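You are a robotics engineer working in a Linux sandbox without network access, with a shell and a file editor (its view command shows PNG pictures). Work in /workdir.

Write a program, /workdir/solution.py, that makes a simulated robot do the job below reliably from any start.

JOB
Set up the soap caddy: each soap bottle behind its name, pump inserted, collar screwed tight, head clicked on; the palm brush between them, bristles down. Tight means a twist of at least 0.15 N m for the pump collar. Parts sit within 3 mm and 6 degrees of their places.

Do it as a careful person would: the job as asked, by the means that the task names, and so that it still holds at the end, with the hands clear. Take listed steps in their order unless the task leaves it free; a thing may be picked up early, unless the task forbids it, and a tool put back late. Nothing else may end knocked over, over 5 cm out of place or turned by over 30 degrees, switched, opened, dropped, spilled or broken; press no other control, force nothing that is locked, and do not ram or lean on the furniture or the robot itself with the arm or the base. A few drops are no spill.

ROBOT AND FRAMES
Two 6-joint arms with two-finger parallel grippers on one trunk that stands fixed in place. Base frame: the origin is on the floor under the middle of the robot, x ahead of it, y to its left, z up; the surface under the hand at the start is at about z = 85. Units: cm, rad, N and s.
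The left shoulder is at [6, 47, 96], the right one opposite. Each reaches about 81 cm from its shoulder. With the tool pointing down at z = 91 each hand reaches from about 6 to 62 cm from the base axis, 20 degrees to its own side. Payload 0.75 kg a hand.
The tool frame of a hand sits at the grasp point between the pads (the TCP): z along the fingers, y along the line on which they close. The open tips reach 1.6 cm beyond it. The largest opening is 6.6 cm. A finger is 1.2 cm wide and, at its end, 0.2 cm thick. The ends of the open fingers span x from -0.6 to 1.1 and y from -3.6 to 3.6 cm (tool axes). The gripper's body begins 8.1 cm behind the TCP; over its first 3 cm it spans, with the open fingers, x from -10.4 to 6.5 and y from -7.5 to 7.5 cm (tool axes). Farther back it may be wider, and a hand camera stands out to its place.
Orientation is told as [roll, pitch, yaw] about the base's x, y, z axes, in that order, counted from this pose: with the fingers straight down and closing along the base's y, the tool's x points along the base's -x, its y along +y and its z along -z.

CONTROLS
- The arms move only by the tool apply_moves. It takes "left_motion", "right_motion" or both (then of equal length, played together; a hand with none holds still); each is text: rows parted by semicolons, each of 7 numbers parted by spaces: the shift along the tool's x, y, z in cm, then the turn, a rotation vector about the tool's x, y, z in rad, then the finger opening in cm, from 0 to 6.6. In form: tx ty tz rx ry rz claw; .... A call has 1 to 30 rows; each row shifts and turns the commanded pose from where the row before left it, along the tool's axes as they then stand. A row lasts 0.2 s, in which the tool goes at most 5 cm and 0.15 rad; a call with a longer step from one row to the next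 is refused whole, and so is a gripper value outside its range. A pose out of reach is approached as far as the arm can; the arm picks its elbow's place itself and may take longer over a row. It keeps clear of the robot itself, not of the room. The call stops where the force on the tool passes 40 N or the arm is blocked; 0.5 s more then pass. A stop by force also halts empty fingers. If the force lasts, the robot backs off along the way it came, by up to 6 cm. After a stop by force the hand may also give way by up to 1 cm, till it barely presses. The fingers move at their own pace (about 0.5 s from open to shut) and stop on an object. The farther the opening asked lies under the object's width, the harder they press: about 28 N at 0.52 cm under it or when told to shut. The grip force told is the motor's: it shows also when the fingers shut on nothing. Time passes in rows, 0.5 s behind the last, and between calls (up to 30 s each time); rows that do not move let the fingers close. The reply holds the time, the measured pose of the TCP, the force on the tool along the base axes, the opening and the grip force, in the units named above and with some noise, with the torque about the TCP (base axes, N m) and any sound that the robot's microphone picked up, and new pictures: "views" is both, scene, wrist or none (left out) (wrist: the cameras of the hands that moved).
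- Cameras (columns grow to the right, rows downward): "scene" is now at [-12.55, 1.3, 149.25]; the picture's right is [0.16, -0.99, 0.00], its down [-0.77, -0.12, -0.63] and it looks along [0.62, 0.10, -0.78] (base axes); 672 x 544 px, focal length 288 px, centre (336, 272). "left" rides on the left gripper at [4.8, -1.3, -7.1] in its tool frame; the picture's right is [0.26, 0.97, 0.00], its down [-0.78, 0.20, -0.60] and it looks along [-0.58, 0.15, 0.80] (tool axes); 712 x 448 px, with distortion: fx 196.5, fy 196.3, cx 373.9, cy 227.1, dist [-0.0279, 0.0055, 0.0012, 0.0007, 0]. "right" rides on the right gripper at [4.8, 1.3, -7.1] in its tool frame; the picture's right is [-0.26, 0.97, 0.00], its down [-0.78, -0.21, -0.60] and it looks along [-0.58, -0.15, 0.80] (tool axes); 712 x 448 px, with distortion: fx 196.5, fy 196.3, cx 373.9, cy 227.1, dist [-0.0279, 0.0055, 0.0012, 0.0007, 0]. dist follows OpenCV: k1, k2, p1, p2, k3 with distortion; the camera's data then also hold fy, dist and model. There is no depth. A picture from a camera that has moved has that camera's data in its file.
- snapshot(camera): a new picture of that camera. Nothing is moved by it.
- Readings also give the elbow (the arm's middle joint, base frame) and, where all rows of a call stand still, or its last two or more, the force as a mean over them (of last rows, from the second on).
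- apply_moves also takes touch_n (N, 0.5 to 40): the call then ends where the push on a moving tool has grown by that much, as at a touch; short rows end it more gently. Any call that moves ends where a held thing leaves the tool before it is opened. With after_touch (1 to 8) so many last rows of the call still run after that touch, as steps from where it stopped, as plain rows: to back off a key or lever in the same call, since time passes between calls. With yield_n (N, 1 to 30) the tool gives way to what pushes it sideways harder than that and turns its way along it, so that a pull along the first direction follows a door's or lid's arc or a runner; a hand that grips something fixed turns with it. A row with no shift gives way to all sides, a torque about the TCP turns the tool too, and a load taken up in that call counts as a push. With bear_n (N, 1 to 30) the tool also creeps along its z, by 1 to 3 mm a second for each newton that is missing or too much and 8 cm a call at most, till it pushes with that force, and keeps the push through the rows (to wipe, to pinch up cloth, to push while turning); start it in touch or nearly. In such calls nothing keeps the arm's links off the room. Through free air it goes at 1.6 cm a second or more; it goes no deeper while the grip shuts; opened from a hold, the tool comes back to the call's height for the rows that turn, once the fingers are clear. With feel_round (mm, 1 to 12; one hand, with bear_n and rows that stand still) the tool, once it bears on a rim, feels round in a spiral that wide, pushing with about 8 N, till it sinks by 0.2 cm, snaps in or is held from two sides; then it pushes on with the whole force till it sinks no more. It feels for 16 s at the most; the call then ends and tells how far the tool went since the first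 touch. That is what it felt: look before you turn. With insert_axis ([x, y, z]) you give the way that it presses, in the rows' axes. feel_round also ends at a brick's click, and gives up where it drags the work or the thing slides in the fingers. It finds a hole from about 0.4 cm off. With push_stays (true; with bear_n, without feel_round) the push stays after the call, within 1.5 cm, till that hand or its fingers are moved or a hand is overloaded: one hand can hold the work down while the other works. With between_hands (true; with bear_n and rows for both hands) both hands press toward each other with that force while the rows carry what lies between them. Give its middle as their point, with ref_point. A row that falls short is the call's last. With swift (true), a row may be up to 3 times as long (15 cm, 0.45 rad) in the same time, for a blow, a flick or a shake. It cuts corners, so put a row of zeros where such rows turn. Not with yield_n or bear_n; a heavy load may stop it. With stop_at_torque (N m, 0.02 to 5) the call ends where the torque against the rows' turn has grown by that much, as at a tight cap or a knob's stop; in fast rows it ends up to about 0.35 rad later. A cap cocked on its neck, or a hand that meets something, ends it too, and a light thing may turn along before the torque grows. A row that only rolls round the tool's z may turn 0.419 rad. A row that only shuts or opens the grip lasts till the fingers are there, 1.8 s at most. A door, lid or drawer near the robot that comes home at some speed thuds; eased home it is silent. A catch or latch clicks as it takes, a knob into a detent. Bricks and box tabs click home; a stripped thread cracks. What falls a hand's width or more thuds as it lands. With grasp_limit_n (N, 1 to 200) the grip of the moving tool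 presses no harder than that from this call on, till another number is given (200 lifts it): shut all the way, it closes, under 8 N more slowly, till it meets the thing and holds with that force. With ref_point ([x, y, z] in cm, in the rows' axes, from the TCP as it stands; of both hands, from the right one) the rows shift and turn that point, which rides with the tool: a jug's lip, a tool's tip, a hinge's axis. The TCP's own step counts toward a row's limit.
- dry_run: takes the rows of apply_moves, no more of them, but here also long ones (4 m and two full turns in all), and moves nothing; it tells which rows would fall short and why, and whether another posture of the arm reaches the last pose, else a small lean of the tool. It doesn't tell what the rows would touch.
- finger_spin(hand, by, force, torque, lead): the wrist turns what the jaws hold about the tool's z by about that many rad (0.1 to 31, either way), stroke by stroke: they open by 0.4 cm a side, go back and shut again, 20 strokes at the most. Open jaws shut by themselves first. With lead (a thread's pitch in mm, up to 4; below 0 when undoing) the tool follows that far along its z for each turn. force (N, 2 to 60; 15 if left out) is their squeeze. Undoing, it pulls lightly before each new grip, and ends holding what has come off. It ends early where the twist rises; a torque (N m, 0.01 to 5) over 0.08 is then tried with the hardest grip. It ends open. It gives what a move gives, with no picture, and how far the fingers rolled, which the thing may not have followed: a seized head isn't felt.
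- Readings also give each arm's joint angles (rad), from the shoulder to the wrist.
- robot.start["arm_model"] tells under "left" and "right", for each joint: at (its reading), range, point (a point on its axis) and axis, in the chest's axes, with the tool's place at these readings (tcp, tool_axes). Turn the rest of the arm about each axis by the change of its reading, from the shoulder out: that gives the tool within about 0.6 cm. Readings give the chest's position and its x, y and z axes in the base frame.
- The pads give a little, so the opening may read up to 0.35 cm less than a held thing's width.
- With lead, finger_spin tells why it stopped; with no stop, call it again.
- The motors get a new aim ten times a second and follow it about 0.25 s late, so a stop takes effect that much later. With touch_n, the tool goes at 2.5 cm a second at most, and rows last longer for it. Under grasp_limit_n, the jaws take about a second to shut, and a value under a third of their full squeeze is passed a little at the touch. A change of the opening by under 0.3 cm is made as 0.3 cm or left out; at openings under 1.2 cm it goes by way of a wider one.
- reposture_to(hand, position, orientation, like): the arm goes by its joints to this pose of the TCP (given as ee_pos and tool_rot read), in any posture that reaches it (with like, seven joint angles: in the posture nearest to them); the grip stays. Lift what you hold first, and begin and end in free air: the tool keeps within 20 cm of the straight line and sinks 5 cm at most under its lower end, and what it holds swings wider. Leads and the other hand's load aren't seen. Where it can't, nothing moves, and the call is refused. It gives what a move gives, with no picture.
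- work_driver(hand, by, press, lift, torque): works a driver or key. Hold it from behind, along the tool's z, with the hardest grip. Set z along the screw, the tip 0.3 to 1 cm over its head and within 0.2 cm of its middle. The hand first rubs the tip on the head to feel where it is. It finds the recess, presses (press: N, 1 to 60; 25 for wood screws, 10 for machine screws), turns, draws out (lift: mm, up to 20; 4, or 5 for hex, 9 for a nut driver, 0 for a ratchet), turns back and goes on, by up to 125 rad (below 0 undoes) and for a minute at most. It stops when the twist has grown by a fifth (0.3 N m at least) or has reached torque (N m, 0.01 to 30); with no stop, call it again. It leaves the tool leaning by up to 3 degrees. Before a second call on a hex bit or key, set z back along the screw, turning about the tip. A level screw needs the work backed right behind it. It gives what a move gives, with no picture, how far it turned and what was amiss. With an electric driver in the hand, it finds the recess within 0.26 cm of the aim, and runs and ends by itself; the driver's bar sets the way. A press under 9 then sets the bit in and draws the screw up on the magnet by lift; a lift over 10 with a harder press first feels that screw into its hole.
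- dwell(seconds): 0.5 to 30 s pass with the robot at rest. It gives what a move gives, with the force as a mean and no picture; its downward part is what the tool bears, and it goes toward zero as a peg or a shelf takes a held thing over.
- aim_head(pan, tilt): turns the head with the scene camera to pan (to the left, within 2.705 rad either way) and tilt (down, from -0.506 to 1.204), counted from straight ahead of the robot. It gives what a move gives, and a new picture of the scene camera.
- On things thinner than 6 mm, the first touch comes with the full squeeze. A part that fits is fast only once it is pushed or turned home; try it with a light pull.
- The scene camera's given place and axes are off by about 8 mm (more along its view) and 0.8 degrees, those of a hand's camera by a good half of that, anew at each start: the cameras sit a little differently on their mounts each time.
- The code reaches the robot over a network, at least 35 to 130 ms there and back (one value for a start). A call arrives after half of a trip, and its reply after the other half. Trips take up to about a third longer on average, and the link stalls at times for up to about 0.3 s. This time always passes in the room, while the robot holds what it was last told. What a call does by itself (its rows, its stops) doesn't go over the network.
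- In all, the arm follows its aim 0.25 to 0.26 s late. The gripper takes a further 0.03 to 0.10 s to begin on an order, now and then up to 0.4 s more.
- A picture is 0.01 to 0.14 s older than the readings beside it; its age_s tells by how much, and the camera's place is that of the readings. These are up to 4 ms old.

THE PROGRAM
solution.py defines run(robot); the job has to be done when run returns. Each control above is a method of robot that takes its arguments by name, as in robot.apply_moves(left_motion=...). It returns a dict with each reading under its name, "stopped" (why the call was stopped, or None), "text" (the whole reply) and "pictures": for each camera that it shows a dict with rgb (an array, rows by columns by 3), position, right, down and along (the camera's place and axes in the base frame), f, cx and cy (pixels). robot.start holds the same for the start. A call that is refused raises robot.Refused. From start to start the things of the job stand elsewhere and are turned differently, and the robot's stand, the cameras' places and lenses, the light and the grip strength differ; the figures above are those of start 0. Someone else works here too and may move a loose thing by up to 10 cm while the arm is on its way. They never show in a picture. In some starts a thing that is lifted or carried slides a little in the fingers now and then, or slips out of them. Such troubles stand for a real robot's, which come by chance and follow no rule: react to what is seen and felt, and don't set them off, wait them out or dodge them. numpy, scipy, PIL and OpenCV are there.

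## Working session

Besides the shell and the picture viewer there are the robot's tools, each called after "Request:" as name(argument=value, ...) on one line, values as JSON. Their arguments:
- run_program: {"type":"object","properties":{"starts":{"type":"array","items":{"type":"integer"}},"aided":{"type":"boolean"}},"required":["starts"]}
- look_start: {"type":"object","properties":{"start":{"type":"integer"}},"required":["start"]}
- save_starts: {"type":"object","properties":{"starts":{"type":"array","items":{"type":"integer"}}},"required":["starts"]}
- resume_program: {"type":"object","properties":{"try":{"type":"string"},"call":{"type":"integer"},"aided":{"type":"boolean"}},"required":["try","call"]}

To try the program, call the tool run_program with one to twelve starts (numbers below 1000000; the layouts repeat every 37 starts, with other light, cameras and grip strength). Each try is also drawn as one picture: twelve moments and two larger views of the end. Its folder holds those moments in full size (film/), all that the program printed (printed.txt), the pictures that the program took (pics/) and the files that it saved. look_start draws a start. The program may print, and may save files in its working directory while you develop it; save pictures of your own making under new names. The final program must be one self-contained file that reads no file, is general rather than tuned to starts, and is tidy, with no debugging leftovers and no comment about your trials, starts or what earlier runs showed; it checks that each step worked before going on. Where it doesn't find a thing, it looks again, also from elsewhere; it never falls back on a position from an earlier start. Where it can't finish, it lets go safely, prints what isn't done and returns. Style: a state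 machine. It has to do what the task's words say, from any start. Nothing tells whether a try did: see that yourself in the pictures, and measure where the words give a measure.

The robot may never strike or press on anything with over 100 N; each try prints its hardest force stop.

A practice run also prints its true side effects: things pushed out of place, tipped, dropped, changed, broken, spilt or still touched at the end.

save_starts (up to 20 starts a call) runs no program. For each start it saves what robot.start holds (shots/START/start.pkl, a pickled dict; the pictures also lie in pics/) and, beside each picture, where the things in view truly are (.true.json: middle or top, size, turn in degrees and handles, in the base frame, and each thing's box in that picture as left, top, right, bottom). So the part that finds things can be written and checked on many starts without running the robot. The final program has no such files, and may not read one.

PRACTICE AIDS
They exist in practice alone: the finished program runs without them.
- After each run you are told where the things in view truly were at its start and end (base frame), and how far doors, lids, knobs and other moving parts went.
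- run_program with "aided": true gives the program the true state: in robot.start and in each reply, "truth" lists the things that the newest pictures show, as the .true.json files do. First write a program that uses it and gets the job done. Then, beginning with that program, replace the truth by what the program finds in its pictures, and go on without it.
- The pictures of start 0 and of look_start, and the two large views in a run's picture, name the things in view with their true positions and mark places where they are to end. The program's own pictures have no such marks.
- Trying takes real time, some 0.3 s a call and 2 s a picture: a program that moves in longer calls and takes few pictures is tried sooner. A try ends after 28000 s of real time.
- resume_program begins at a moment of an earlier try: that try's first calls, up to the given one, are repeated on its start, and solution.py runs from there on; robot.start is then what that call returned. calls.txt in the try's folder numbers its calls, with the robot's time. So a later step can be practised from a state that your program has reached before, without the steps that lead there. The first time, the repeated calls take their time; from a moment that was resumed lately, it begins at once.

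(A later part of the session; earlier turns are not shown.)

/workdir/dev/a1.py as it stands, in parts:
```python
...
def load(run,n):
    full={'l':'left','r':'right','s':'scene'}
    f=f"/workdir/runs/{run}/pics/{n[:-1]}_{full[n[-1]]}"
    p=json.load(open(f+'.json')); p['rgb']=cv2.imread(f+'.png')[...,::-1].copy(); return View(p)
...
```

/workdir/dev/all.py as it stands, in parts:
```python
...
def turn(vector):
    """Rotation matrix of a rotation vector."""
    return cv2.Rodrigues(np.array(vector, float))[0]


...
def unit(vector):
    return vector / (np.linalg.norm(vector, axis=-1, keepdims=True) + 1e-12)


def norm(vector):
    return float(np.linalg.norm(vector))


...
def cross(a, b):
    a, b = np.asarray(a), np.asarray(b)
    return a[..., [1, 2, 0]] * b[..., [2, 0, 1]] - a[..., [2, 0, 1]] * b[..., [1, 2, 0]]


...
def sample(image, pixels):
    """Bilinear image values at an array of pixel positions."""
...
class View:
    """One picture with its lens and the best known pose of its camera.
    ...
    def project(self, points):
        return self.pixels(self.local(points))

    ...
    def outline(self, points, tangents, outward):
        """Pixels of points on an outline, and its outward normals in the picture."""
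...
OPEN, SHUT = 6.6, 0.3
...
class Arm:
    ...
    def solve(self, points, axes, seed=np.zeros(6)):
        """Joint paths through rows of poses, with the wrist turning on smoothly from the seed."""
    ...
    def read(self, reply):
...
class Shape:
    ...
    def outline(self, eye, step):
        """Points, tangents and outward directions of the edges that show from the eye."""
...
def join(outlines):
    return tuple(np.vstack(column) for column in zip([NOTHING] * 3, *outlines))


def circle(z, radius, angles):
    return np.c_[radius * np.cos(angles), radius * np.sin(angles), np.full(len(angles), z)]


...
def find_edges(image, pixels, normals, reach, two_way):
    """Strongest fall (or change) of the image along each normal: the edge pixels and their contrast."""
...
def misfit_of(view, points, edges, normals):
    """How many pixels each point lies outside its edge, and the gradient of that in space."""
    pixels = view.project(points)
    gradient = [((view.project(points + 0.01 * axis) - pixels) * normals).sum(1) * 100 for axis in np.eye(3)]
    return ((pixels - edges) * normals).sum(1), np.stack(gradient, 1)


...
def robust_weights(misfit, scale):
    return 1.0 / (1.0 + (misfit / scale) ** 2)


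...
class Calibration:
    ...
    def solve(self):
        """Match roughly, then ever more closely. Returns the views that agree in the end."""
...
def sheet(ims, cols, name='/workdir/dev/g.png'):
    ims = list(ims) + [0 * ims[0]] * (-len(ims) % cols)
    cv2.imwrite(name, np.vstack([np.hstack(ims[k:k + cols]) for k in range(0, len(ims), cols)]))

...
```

View /workdir/dev/g.png

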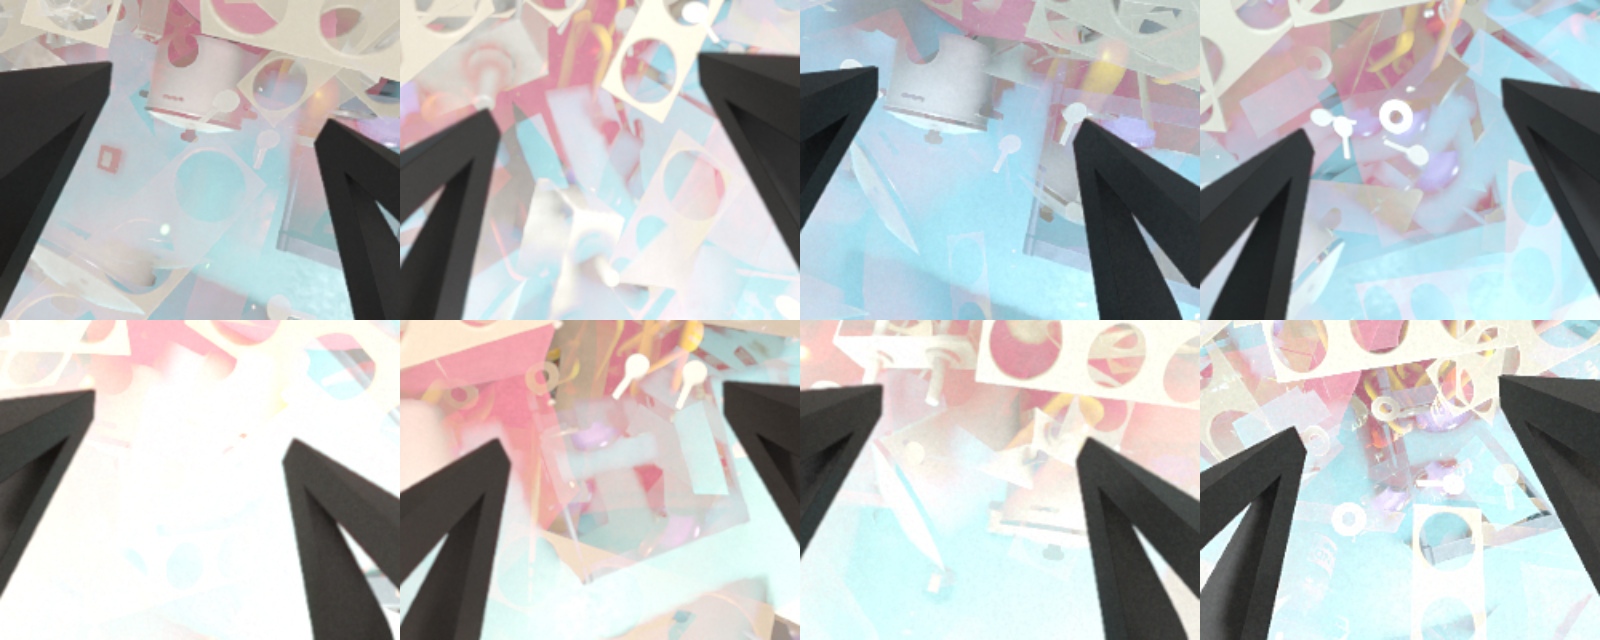

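```bash
cd /workdir && cat > dev/b2.py <<'EOF'
exec(open('/workdir/dev/a2.py').read().split("\nif __name__")[0])
from scipy.optimize import least_squares
data=pickle.load(open('/workdir/dev/tips.pkl','rb'))
def mkview(o):
    rgb=np.zeros((448,712,3),np.uint8); rgb[130:330,250:500]=o['ims'].max(0)
    v=View(dict(o['lens'],rgb=rgb,position=[0,0,0],right=[1,0,0],down=[0,1,0],along=[0,0,1])); v.free[:]=0; v.free[136:324,256:494]=1
    v.shade=-cv2.GaussianBlur(np.minimum(rgb.max(-1),150).astype(np.float32),(0,0),.7); return v
def model(E):
    parts=[]
    for side in (-1,1):
        c=(E+[0,OPEN/2,0])*[1,side,1]
        for a,b,out in zip(c,c[1:],([1,side,0],[0,-side*.5,1],[-1,-side,0])):
            parts.append(np.broadcast_arrays(np.linspace(a,b,12)[2:-2],unit(b-a),unit(np.array(out,float))))
    return join(parts)
def lock(v,E,mount):
    v.position,v.axes=mount; outline=model(E); bias=0
    prior=np.r_[.5,.5,.7,[.008]*3,.5]**-2.; change=np.zeros(7)
    for reach in (24,18,13,9,6,4,3,2,2):
        pixels,normals=v.outline(*outline); edges,strength=find_edges(v.shade,pixels,normals,reach,False)
        good=(strength>15)&(sample(v.free,edges)>.99)
        m,g=misfit_of(v,outline[0],edges,normals); m=m+change[6]
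        J=np.c_[-g,-cross(outline[0]-v.position,g),np.ones(len(m))]; W=J.T*robust_weights(m,reach/3)*good
        step=-np.linalg.solve(W@J+np.diag(prior),W@m+prior*change); change+=step
        v.position,v.axes=v.position+step[:3],turn(step[3:6])@v.axes
    return edges,normals,good&(np.abs(m)<1.5),m,change
V=[mkview(o) for o in data]
E=np.array([[1.35,1.0,-0.3],[0.9,0.2,1.6],[-0.35,0,1.6],[-0.95,0.1,-0.3]])
for it in range(4):
    M=[lock(v,E,o['given']) for v,o in zip(V,data)]
    def res(x):
        Ex=x.reshape(4,3); P=model(Ex)[0]; r=[]
        for v,o,(e,n,g,m,ch) in zip(V,data,M):
            keep=v.position,v.axes; v.position,v.axes=o['mount']; r.append((((v.project(P)-e)*n).sum(1)+ch[6])[g]); v.position,v.axes=keep
        return np.r_[np.concatenate(r)/5,(Ex[[0,3],2]+0.3)*100,(x-E.ravel())*1]
    E=least_squares(res,E.ravel(),loss='soft_l1').x.reshape(4,3)
    print(E.round(2).tolist(),'inl',np.mean([m[2].mean() for m in M]).round(2),np.min([m[2].mean() for m in M]).round(2),'rms',np.mean([m[3][m[2]].std() for m in M]).round(2))
M=[lock(v,E,o['given']) for v,o in zip(V,data)]
d=np.array([v.position-o['mount'][0] for v,o in zip(V,data)])
tcp=np.array([o['mount'][1]@v.axes.T@v.position-o['mount'][0] for v,o in zip(V,data)])
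print('pos diff mean',d.mean(0),'std',d.std(0)); print('tcp diff mean',tcp.mean(0),'std',tcp.std(0),'max',np.abs(tcp).max(0),'bias',np.mean([m[4][6] for m in M]),np.std([m[4][6] for m in M]))
print('vs given std',np.std([v.position-o['given'][0] for v,o in zip(V,data)],0))
print(np.sort(np.linalg.norm(tcp,axis=1))[-10:],np.sort([m[2].mean() for m in M])[:8])
EOF
python3 dev/b2.py
```

```text
[[1.13, 1.24, -0.3], [0.73, 0.12, 1.85], [-2.4, -0.29, 1.56], [-0.95, 0.1, -0.3]] inl 0.62 0.6 rms 0.53
[[1.16, 1.12, -0.3], [0.65, 0.12, 2.11], [-2.77, 0.07, 0.76], [-1.51, 0.07, -0.3]] inl 0.4 0.23 rms 0.25
[[1.15, 1.15, -0.3], [0.62, 0.07, 2.26], [-2.26, 0.49, -0.36], [-2.94, -2.3, -0.3]] inl 0.37 0.29 rms 0.23
[[1.16, 1.12, -0.3], [0.55, -0.01, 2.5], [-1.78, 0.4, -0.97], [-2.76, -2.35, -0.3]] inl 0.47 0.42 rms 0.47
pos diff mean [-0.04  -0.002  0.102] std [0.056 0.056 0.111]
tcp diff mean [-0.035  0.001  0.106] std [0.034 0.031 0.107] max [0.159 0.076 0.486] bias -0.019876287773452347 0.09140780546698149
vs given std [0.4   0.278 0.429]
[0.256 0.258 0.265 0.279 0.28  0.298 0.307 0.316 0.343 0.503] [0.458 0.479 0.479 0.5   0.5   0.5   0.5   0.5  ]
```

```bash
cd /workdir && python3 - <<'EOF'
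s=open('dev/b2.py').read()
s=s.replace("for it in range(4):","""px=lambda x,y: np.array([x/1.6+250,y/1.6+130])
picks={-1:[px(0,70),px(110,62),px(110,92),px(0,315)],1:[px(400,162),px(328,118),px(315,143),px(358,320)]}
def res0(x):
    Ex=x.reshape(4,3); v=V[0]; v.position,v.axes=data[0]['mount']; r=[]
    for side,(A,B,C,D) in picks.items():
        p=v.project((Ex+[0,OPEN/2,0])*[1,side,1]); cr=lambda u,w:u[0]*w[1]-u[1]*w[0]
        r+=[*(p[1]-B),*(p[2]-C),cr(unit(A-B),p[0]-B),cr(unit(D-C),p[3]-C)]
    return np.r_[r,(Ex[[0,3],2]+0.3)*100,(x-E.ravel())*.3]
E=least_squares(res0,E.ravel()).x.reshape(4,3); print(E.round(2).tolist())
for it in range(3):""").replace("(x-E.ravel())*1]","(x-E.ravel())*3]")
s+="""
ims=[]
for v in V[:8]:
    im=cv2.resize(v.rgb[130:330,250:500,::-1],None,fx=1.2,fy=1.2)
    for p in v.project(model(E)[0]): cv2.circle(im,tuple(np.int32((p+.5-[250,130])*1.2)),1,(0,0,255),-1)
    ims.append(im)
sheet(ims,4)
"""
open('dev/b2.py','w').write(s)
EOF
python3 dev/b2.py
```

```text
[[0.13, 4.08, -0.3], [0.7, 0.1, 1.76], [-0.08, -0.04, 1.44], [-0.78, 0.16, -0.3]]
[[0.35, 3.62, -0.3], [0.81, 0.05, 1.63], [-0.21, 0.07, 1.7], [-0.92, 0.26, -0.3]] inl 0.82 0.73 rms 0.42
[[1.08, 1.33, -0.3], [0.82, 0.05, 1.64], [-0.22, 0.08, 1.72], [-0.91, 0.25, -0.3]] inl 0.87 0.77 rms 0.29
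[[1.1, 1.28, -0.3], [0.77, 0.09, 1.76], [-0.2, 0.06, 1.67], [-0.95, 0.27, -0.3]] inl 1.0 0.96 rms 0.19
pos diff mean [ 0.004 -0.002 -0.009] std [0.055 0.057 0.068]
tcp diff mean [ 0.002  0.    -0.011] std [0.031 0.03  0.061] max [0.118 0.079 0.265] bias 0.06617182891912152 0.13319621123562814
vs given std [0.406 0.277 0.453]
[0.105 0.112 0.119 0.128 0.136 0.15  0.154 0.164 0.198 0.291] [0.958 0.958 0.979 0.979 0.979 0.979 0.979 0.979]
```

View /workdir/dev/g.png

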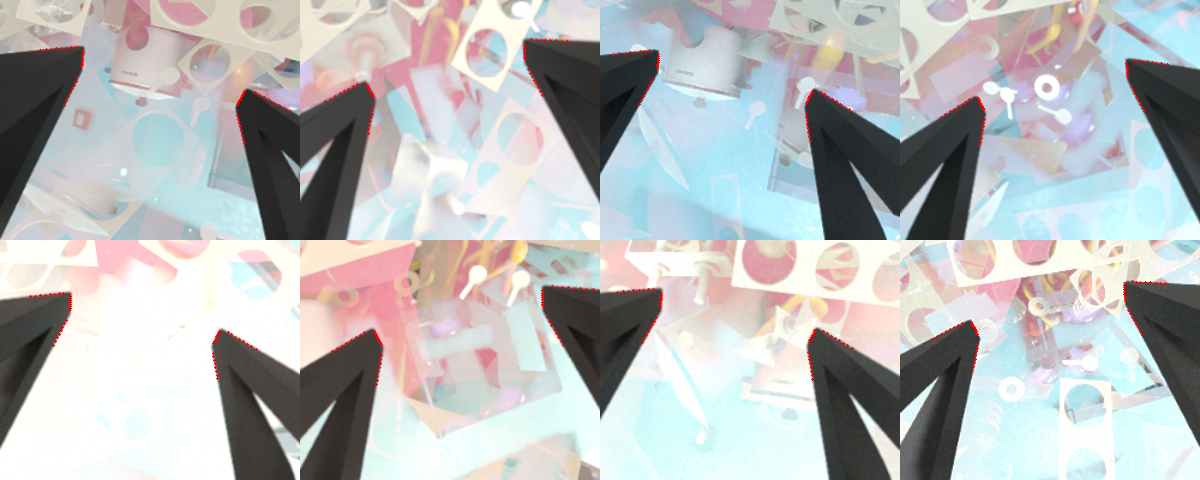

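```bash
cd /workdir && ls src dev && wc -l src/*.py && cat src/a_geometry.py src/b_arm.py
```

```text
dev:
a1.py
a2.py
a3.py
a4.py
a5.py
a6.py
a7.py
a8.py
all.py
b1.py
b2.py
build.sh
cam.py
devlib.py
drops.py
e1.py
e10.py
e11.py
e2.py
e3.py
e4.py
e5.py
e6.py
e7.py
e8.py
e9.py
ed.py
ends.py
ends039.png
ends048.png
ends050.png
ends_048.py
ends_050.py
far.py
far039.png
final_v1.py
final_v2.py
g.png
g2.png
grid.py
harness.py
hit.py
holds
inject.py
kin.py
lay.py
lib0.py
lint.py
m1.png
mont.py
off.py
oldall.py
pp.png
pp.py
pr.py
reach.py
res.sh
resume.txt
seq.png
seq.py
seq1002.png
seq1003.png
src_v1
src_v2
t1.py
t10.py
t11.py
t12.py
t13.py
t14.py
t15.py
t16.py
t17.py
t18.py
t19.py
t2.py
t20.py
t21.py
t22.py
t23.py
t3.py
t4.py
t5.py
t6.py
t7.py
t8.py
t9.py
tab.py
tilt.py
tips.pkl
u1.py
u10.py
u11.py
u12.py
u13.py
u14.py
u15.py
u16.py
u2.py
u3.py
u4.py
u5.py
u6.py
u7.py
u8.py
u9.py
v1.py
v2.py
v3.py
v4.py
v4.txt
vis.py
w1.py
w2.py
w3.py
w4.py
w5.pkl
w5.py
w6.py
w7.py
w8.py
w9.py
x1.py
x10.py
x2.py
x3.py
x4.py
x5.py
x6.py
x7.py
x8.py
x9.py
y1.py
y2.py
y3.py
y4.py
y5.py
y5a.txt
y5b.txt
y6.py
y7.py
y8.py
z1.npy
z1.py
z2.py
z3.py
z3_0.pkl
z3_0raw.pkl
z3_1.pkl
z3_1raw.pkl
z4.py

src:
a_geometry.py
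b_arm.py
c_things.py
d_calib.py
e_plan.py
f_scene.py
g_job.py
   199 src/a_geometry.py
   257 src/b_arm.py
   377 src/c_things.py
   108 src/d_calib.py
   355 src/e_plan.py
   248 src/f_scene.py
   747 src/g_job.py
  2291 total
"""Sets up the soap caddy with two arms.

The program first finds the caddy with the head's camera, and calibrates both arms and their cameras on its edges.
It keeps a model of the things on the counter, which it fits to close views before each grasp and each placing.
Each bottle goes behind its name and gets its pump insert and its collar, which one hand screws tight while the
other holds the bottle. Then the heads are clicked on, and the brush is set between the bottles.
A part that has been moved, has slid or has fallen is sought, stood up again if need be, and taken anew.

Lengths are in cm and angles in rad, in the base frame unless said otherwise. The state machine is the class Job.
"""

from collections import Counter
from contextlib import suppress
from copy import copy
from enum import Enum, auto
from functools import cache, partial
from itertools import product
from operator import itemgetter
from typing import NamedTuple

import cv2
import numpy as np
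from scipy.spatial import cKDTree
from scipy.spatial.transform import Rotation

UP = np.array([0.0, 0.0, 1.0])
TOOL_DOWN = np.diag([-1.0, 1.0, -1.0])
COUNTER = 85.0
NOTHING = np.zeros((0, 3))
first_item = itemgetter(0)


# ---------------------------------------------------------------- geometry

def turn(vector):
    """Rotation matrix of a rotation vector."""
    return cv2.Rodrigues(np.array(vector, float))[0]


def turn_vector(matrix):
    return Rotation.from_matrix(matrix).as_rotvec()


def angle_between(first, second):
    """The angle of the turn that takes one set of axes to another."""
    return norm(turn_vector(first @ second.T))


def about(axis, angles):
    """Rotation matrices about one of the frame's axes."""
    matrices, a, b = np.zeros(np.shape(angles) + (3, 3)), (axis + 1) % 3, (axis + 2) % 3
    matrices[..., axis, axis] = 1
    matrices[..., a, a] = matrices[..., b, b] = np.cos(angles)
    matrices[..., b, a], matrices[..., a, b] = np.sin(angles), -np.sin(angles)
    return matrices


def about_y(angles):
    return about(1, angles)


def about_z(angles):
    return about(2, angles)


def inverse(rotations):
    return np.swapaxes(rotations, -1, -2)


def leaning(heading, lean, roll=0.0):
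    """Tool axes with the fingers leaning from straight down toward a heading."""
    return about_z(heading) @ about_y(-lean) @ TOOL_DOWN @ about_z(roll)


def unit(vector):
    return vector / (np.linalg.norm(vector, axis=-1, keepdims=True) + 1e-12)


def norm(vector):
    return float(np.linalg.norm(vector))


def ramp(value, zero, one):
    return np.clip((value - zero) / (one - zero), 0, 1)


def cross(a, b):
    a, b = np.asarray(a), np.asarray(b)
    return a[..., [1, 2, 0]] * b[..., [2, 0, 1]] - a[..., [2, 0, 1]] * b[..., [1, 2, 0]]


def across(sights):
    """For each line of sight, the projection on to the plane across it."""
    return np.eye(3) - unit(sights)[:, :, None] * unit(sights)[:, None]


def sample(image, pixels):
    """Bilinear image values at an array of pixel positions."""
    flat = pixels.reshape(-1, 2).astype(np.float32)
    count = len(flat)
    grid = np.resize(flat, (count // 1024 + 1, 1024, 2))
    values = cv2.remap(image, grid[..., 0], grid[..., 1], cv2.INTER_LINEAR,
                       borderMode=cv2.BORDER_REPLICATE)
    return values.reshape((-1,) + image.shape[2:])[:count].reshape(pixels.shape[:-1] + image.shape[2:])


def slope_of(image, blur):
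    """The gradient of a blurred image, scaled so that it gives the height of a step."""
    soft = cv2.GaussianBlur(image, (0, 0), blur)
    return np.dstack([cv2.Sobel(soft, -1, 1, 0), cv2.Sobel(soft, -1, 0, 1)]) * np.float32(0.31 * np.hypot(blur, 0.9))


def doubled(x, y):
    """A direction with its angle doubled, so that it equals its opposite."""
    return np.stack([x * x - y * y, 2 * x * y], -1)


class View:
    """One picture with its lens and the best known pose of its camera.

    Its brightness is evened out by how bright white is in it and in the camera's earlier pictures."""

    def __init__(self, picture, whites=()):
        self.rgb = picture["rgb"]
        self.white = np.percentile(self.rgb[::3, ::3, 1], 97)
        self.gain = np.float32(min(220 / np.median([*whites, self.white]), 1.6))
        self.position = np.array(picture["position"], float)
        axes = np.array([picture["right"], picture["down"], picture["along"]], float).T
        self.axes = Rotation.from_matrix(axes).as_matrix()
        self.focal = np.array([picture["f"], picture.get("fy", picture["f"])], float)
        self.centre = np.array([picture["cx"], picture["cy"]], float) - 0.5
        self.distortion = np.array(picture.get("dist", np.zeros(5)), float)
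        self.colour = cv2.GaussianBlur(self.rgb * self.gain, (0, 0), 0.7)
        self.free = np.zeros(self.rgb.shape[:2], np.float32)
        self.free[4:-4, 4:-4] = 1.0
        self.arm = self.joints = None
        self.channels = {}

    def tint(self, colour):
        """The picture mixed into the one channel in which a colour stands out."""
        return self.kept(colour.mix, lambda: self.colour @ np.float32(colour.mix))

    def likeness(self, colour):
        """How much each pixel looks like a colour, from 0 to 1."""
        def work_out():
            red, green, blue = np.moveaxis(np.log(self.colour + 4), -1, 0)
            like = ramp(self.colour.max(-1), *colour.bright)
            for ratio, (least, most) in ((red - green, colour.red), (blue - green, colour.blue)):
                like *= ramp(np.maximum(least - ratio, ratio - most), 0.1, 0.0)
            return like
        return self.kept(colour, work_out)

    def grain(self, blur):
        """The doubled direction across the edge at each pixel; short where there is no clear edge."""
        def work_out():
            x, y = np.split(slope_of(self.colour, 0.7), 2, -1)
            strength = (x * x + y * y).mean(-1, keepdims=True)
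            return cv2.GaussianBlur(doubled(x, y).mean(-2) / (strength + 225), (0, 0), blur)
        return self.kept(blur, work_out)

    def kept(self, key, work_out):
        if key not in self.channels:
            self.channels[key] = work_out()
        return self.channels[key]

    def local(self, points):
        return (np.asarray(points, float) - self.position) @ self.axes

    def pixels(self, local):
        depth = np.maximum(local[..., 2], 0.3)
        x, y = np.clip(local[..., 0] / depth, -3, 3), np.clip(local[..., 1] / depth, -3, 3)
        k1, k2, p1, p2, k3 = self.distortion
        r2 = x * x + y * y
        gain = 1 + r2 * (k1 + r2 * (k2 + r2 * k3))
        u = x * gain + 2 * p1 * x * y + p2 * (r2 + 2 * x * x)
        v = y * gain + p1 * (r2 + 2 * y * y) + 2 * p2 * x * y
        return np.stack([u, v], -1) * self.focal + self.centre

    def project(self, points):
        return self.pixels(self.local(points))

    def sees(self, points):
        return (sample(self.free, self.project(points)) > 0.99) & (self.local(points)[..., 2] > 1)

    def cover(self, points, margin):
        """Mask of the pixels that the points' hull covers, with a margin in pixels."""
        local, mask = self.local(points), np.zeros(self.free.shape, np.uint8)
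        if (local[:, 2] > 0.3).any():
            hull = cv2.convexHull(np.int32(self.pixels(local[local[:, 2] > 0.3]).round()))
            cv2.polylines(cv2.fillConvexPoly(mask, hull, 1), [hull], True, 1, 2 * margin + 1)
        return mask > 0

    def outline(self, points, tangents, outward):
        """Pixels of points on an outline, and its outward normals in the picture."""
        pixels = self.project(points)
        along = self.project(points + 0.02 * tangents) - pixels
        normals = unit(np.c_[along[:, 1], -along[:, 0]])
        side = ((self.project(points + 0.02 * outward) - pixels) * normals).sum(1)
        return pixels, normals * np.where(side < 0, -1.0, 1.0)[:, None]


# ---------------------------------------------------------------- arms

MOVING_JOINTS = [0, 1, 3, 4, 5, 6]
JOINT_PLAY = np.radians([0.32, 0.72, 0.40, 0.14, 0.14, 0.16])
JOINT_STIFFNESS = np.array([50.0, 265.0, 250.0, 40.0, 60.0, 15.0])
OPEN, SHUT = 6.6, 0.3
# Cross sections of a finger: z, least and most x, and its inner and outer face beyond half the opening.
FINGER = np.array([[1.6, -0.35, 0.9, 0.0, 0.3], [-1.5, -1.3, 1.7, 0.2, 1.5], [-4.0, -2.1, 2.3, 0.4, 2.6],
                   [-5.2, -2.5, 3.0, 0.5, 2.9], [-6.0, -2.4, 2.7, 0.55, 2.9], [-8.1, -2.4, 2.5, 0.55, 2.9]])


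class Setback(Exception):
    """A step did not go as planned."""


class Shortfall(Setback):
    """A hand touched nothing, but did not get to where it was sent."""


def finger_corners(section, gap, side):
    z, least, most, inner, outer = section
    return np.array([[x, side * (gap / 2 + y), z] for x in (least, most) for y in (inner, outer)])


class Arm:
    """Kinematics and motion of one arm. Poses are true poses; joints are as the motors read them."""

    def __init__(self, robot, name):
        self.robot, self.name = robot, name
        model = robot.start["arm_model"][name]
        shoulder, elbow, wrist = np.array(model["point"])[[1, 3, 5]]
        self.shoulder = shoulder + robot.start["chest position"]
        self.side, self.sense = np.sign(shoulder[1]), np.sign(model["axis"][0][2])
        self.upper, self.fore, self.hand = norm(elbow - shoulder), norm(wrist - elbow), norm(model["tcp"] - wrist)
        self.bend = np.arctan2(cross(UP, elbow - shoulder) @ model["axis"][1], (elbow - shoulder)[2]) - model["at"][1]
        self.limits = np.array(model["range"])[MOVING_JOINTS]
        point, axes = self.chain(np.array(model["at"])[MOVING_JOINTS])[:2]
        camera = View(robot.start["pictures"][name])
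        self.given_mount = (camera.position - point) @ axes, axes.T @ camera.axes
        # Joint offsets, shift of the arm's foot, shift and turn of the camera on its mount.
        self.errors = np.zeros(15)
        self.opening, self.partner, self.heard, self.mishaps, self.whites = OPEN, None, "", [], []
        self.read(robot.start)
        self.forget_command()
        self.view_in(robot.start)

    # Kinematics, for one set of joint angles or for arrays of them

    def chain(self, joints):
        """The TCP's pose and the joints' pivots and axes for exact joint angles."""
        waist, shoulder, elbow, twist, pitch, roll = np.moveaxis(joints, -1, 0)
        base = about_z(self.sense * waist)
        forearm = base @ about_y(shoulder + elbow) @ about_z(self.sense * twist)
        tool = forearm @ about_y(pitch) @ about_z(self.sense * roll)
        elbow_at = self.shoulder + self.upper * (base @ about_y(shoulder + self.bend))[..., 2]
        wrist_at = elbow_at + self.fore * forearm[..., 2]
        pivots = np.broadcast_arrays(self.shoulder, self.shoulder, elbow_at, wrist_at, wrist_at, wrist_at)
        hinges = (self.sense * base[..., 2], base[..., 1], base[..., 1],
                  self.sense * forearm[..., 2], forearm[..., 1], self.sense * tool[..., 2])
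        return wrist_at + self.hand * tool[..., 2], tool, np.stack(pivots, -2), np.stack(hinges, -2)

    def true_chain(self, joints):
        point, axes, pivots, hinges = self.chain(joints + self.errors[:6])
        return point + self.errors[6:9], axes, pivots + self.errors[6:9], hinges

    def pose(self, joints=None):
        return self.true_chain(self.joints if joints is None else joints)[:2]

    def mount(self):
        return self.given_mount[0] + self.errors[9:12], turn(self.errors[12:15]) @ self.given_mount[1]

    def camera_pose(self, joints):
        (point, axes), (offset, rotation) = self.pose(joints), self.mount()
        return point + axes @ offset, axes @ rotation

    def reach(self, wrist):
        """The first three exact joint angles that take the wrist to a point, or as near as it gets."""
        x, y, z = np.moveaxis(wrist - self.shoulder, -1, 0)
        cosine = (x * x + y * y + z * z - self.upper ** 2 - self.fore ** 2) / (2 * self.upper * self.fore)
        fold = np.arccos(np.clip(cosine, -1, 1))
        spread = np.arctan2(self.fore * np.sin(fold), self.upper + self.fore * np.cos(fold))
        return self.sense * np.arctan2(y, x), np.arctan2(np.hypot(x, y), z) - spread - self.bend, fold + self.bend

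    def solve(self, points, axes, seed=np.zeros(6)):
        """Joint paths through rows of poses, with the wrist turning on smoothly from the seed."""
        waist, shoulder, elbow = self.reach(points - self.errors[6:9] - self.hand * axes[..., 2])
        wrist = inverse(about_z(self.sense * waist) @ about_y(shoulder + elbow)) @ axes

        def continued(angles, first, period):
            return np.unwrap(np.concatenate([np.full_like(angles[..., :1], first), angles], -1), period=period)[..., 1:]

        bearing = self.sense * np.arctan2(wrist[..., 1, 2], wrist[..., 0, 2])
        twist = continued(bearing, seed[3], np.pi)
        pitch = np.arccos(np.clip(wrist[..., 2, 2], -1, 1)) * np.cos(twist - bearing)
        roll = self.sense * np.arctan2(wrist[..., 2, 1], -wrist[..., 2, 0]) + twist - bearing
        roll = continued(roll, seed[5], 2 * np.pi)
        return np.stack([waist, shoulder, elbow, twist, pitch, roll], -1) - self.errors[:6]

    def postures(self, points, axes, seed=np.zeros(6)):
        """Joints for poses that do not follow one another."""
        return self.solve(points[..., None, :], axes[..., None, :, :], seed)[..., 0, :]

    def strain(self, joints):
        """How awkward postures are: zero at ease, more where motions have failed, infinite where unworkable."""
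        room = np.minimum(joints - self.limits[:, 0], self.limits[:, 1] - joints).min(-1)
        elbow, pitch = joints[..., 2], np.abs(joints[..., 4] + self.errors[4] / 2) - abs(self.errors[4] / 2)
        awkward = ramp(room, 0.4, 0.1) + 3 * ramp(elbow, 1.0, 0.4) ** 2 + 2 * ramp(pitch, 0.5, 0.15) ** 2
        for mishap in self.mishaps:
            awkward = awkward + 1.5 * ramp(np.linalg.norm(joints - mishap, axis=-1), 0.8, 0.2)
        return np.where((room > 0.06) & (elbow > 0.46) & (pitch > 0.2), awkward, np.inf)

    def span(self):
        """How far apart the fingers will be in the next motion: as ordered, or as what they hold keeps them."""
        return self.opening or self.gap

    def heading_to(self, point):
        return np.arctan2(point[..., 1] - self.shoulder[1], point[..., 0] - self.shoulder[0])

    def line(self, point, axes, seed=None, step=1.0):
        """Joint path along a straight line to a pose."""
        seed = self.joints if seed is None else seed
        at, at_axes = self.pose(seed)
        rotation = turn_vector(axes @ at_axes.T)
        count = int(max(1, np.ceil(norm(point - at) / step), np.ceil(norm(rotation) / 0.1)))
        shares = np.arange(1, count + 1)[:, None] / count
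        turned = Rotation.from_rotvec(shares * rotation).as_matrix() @ at_axes
        path = self.solve(at + shares * (point - at), turned, seed)
        if norm(self.pose(path[-1])[0] - point) > 0.5 or np.abs(np.diff(np.vstack([seed, path]), axis=0)).max() > 0.7:
            raise Setback("the arm cannot follow a straight line here")
        return path

    def sweep(self, start, goal):
        """Joint path that turns all joints evenly to the goal. Through a straight wrist, only its pitch changes."""
        stops, path = [start, goal], []
        if start[4] * goal[4] < 0:
            straight = start + (goal - start) * start[4] / (start[4] - goal[4])
            stops[1:1] = [straight + 0.22 * np.sign(end[4]) * np.eye(6)[4] for end in stops]
        for first, last in zip(stops, stops[1:]):
            points, axes = self.pose(np.linspace(first, last, 7))
            size = max(np.linalg.norm(np.diff(points, axis=0), axis=1).max() / 3.5,
                       np.linalg.norm(turn_vector(axes[1:] @ inverse(axes[:-1])), axis=1).max() / 0.11)
            count = int(max(1, np.ceil(6 * size), np.ceil(np.abs(last - first).max() / 0.15)))
            path.append(np.linspace(first, last, count + 1)[1:])
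        return np.vstack(path)

    # Readings

    def read(self, reply):
        self.reply, name = reply, self.name
        self.gap = reply[name + "_finger_gap"]
        self.force = np.array(reply.get(name + "_mean force", reply[name + "_wrist_force"]))
        self.torque = np.array(reply[name + "_ft_torque"])
        self.joints = np.array(reply[name + "_joint angles"])[MOVING_JOINTS]
        if self.joints[2] > 0.7:
            wrist = reply[name + "_ee_pos"] - self.hand * self.chain(self.joints)[1][:, 2]
            self.joints[:3] = (self.joints[:3] + self.reach(wrist)) / 2

    def note(self, reply):
        """Take in the reply to a motion; it is a setback if that was cut short."""
        self.read(reply)
        self.partner.read(reply)
        self.heard += str(reply.get("heard", ""))
        if reply["stopped"] or "out of reach" in reply["text"]:
            if "left the tool" not in reply["text"]:
                self.mishaps.append(self.goal)
            self.forget_command()
            raise Setback(reply["stopped"]) if reply["stopped"] else Shortfall(f"the {self.name} hand fell short")
        return reply

    def call(self, rows, **options):
        return self.note(self.robot.apply_moves(**{self.name + "_motion": ";".join(rows)}, **options))

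    def view_in(self, reply):
        """The hand camera's view in a reply, with the hand's own fingers struck from it."""
        view = View(reply["pictures"][self.name], self.whites[:10])
        self.whites.append(view.white)
        view.arm, view.joints = self, self.joints
        view.position, view.axes = self.camera_pose(self.joints)
        point, axes = self.pose()
        for side, (near, far) in product((-1, 1), zip(FINGER, FINGER[1:])):
            corners = np.vstack([finger_corners(section, self.gap, side) for section in np.linspace(near, far, 6)])
            view.free[view.cover(point + corners @ axes.T, 4)] = 0
        self.lens = view
        return view

    def look(self):
        return self.view_in(self.call([f"0 0 0 0 0 0 {self.opening:.2f}"], views="wrist"))

    # Motion. The command is the goal, plus the lag that the joints' friction takes up, plus a load.

    def send(self, rows):
        for first in range(0, len(rows), 30):
            self.call(rows[first:first + 30])

    def forget_command(self):
        self.goal, self.lag, self.load, self.run = self.joints, np.zeros(6), np.zeros(6), np.zeros(6)

    def rows(self, aims):
        """Rows that take the command through these joint angles."""
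        points, axes = self.chain(np.array(aims))[:2]
        rows = []
        for shift, frame, rotation in zip(np.diff(points, axis=0), axes, turn_vector(inverse(axes[:-1]) @ axes[1:])):
            count = int(max(1, np.ceil(norm(shift) / 4.8), np.ceil(norm(rotation) / 0.145)))
            for k in range(count):
                values = *(shift @ frame @ turn(rotation * k / count) / count), *rotation / count, self.opening
                rows.append(" ".join(f"{value:.5f}" for value in values))
        return rows

    def anchor(self):
        """Count on from where the arm has got to, so that its sag is made up for."""
        slack = np.clip(self.goal + self.lag - self.joints, -JOINT_PLAY, JOINT_PLAY)
        self.goal, self.lag = self.joints, np.where(np.abs(self.run) > 0.03, self.lag, slack)

    def follow(self, path, rest=0, touching=False, push=0.0):
        """Run along a joint path, bearing down with a push in newtons."""
        if not touching:
            self.anchor()
        aims = [self.goal + self.lag + self.load]
        for joints in path:
            step = np.where(np.abs(joints - self.goal) > 0.0008, joints - self.goal, 0.0)
            self.lag = np.where(step != 0, np.sign(step) * JOINT_PLAY, self.lag)
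            self.goal, self.run = self.goal + step, np.where(step * self.run < 0, 0.0, self.run) + step
            point, _, pivots, hinges = self.true_chain(self.goal)
            self.load = -push * cross(hinges, point - pivots)[:, 2] / 100 / JOINT_STIFFNESS
            aims.append(self.goal + self.lag + self.load)
        self.send(self.rows(aims + aims[-1:] * rest))

    def travel(self, path):
        """Run along a long joint path. A straight wrist is crossed from rest, by the pitch joint alone."""
        path = path[np.r_[np.abs(path[:-1, 4]) > 0.2, True]]
        for stretch in np.split(path, np.flatnonzero(path[1:, 4] * path[:-1, 4] < 0) + 1):
            if stretch[0, 4] * self.joints[4] < 0.02:
                self.follow(np.linspace(self.joints, np.r_[self.joints[:4], stretch[0, 4], self.joints[5]], 5)[1:])
            self.follow(stretch)
        (point, axes), (goal, goal_axes) = self.pose(), self.pose(path[-1])
        if norm(point - goal) > 2.5 or angle_between(axes, goal_axes) > 0.2:
            raise Shortfall(f"the {self.name} hand has not arrived")

    def relax(self):
        """Take the command back to where the arm is, so that it presses on nothing."""
        aims = np.linspace(self.goal + self.lag + self.load, self.joints, 3)
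        self.forget_command()
        self.send(self.rows(aims))

    def settle(self, point, axes, level=0.1, height=0.2, tries=5):
        """Creep up on a pose till the readings agree with it."""
        for _ in range(tries):
            at, at_axes = self.pose()
            if norm((at - point)[:2]) < level and abs((at - point)[2]) < height and angle_between(axes, at_axes) < 0.02:
                break
            self.follow(self.line(point, axes), rest=1)

    def grip(self, opening):
        self.opening = opening
        self.send([f"0 0 0 0 0 0 {opening:.2f}"] * 3)
```

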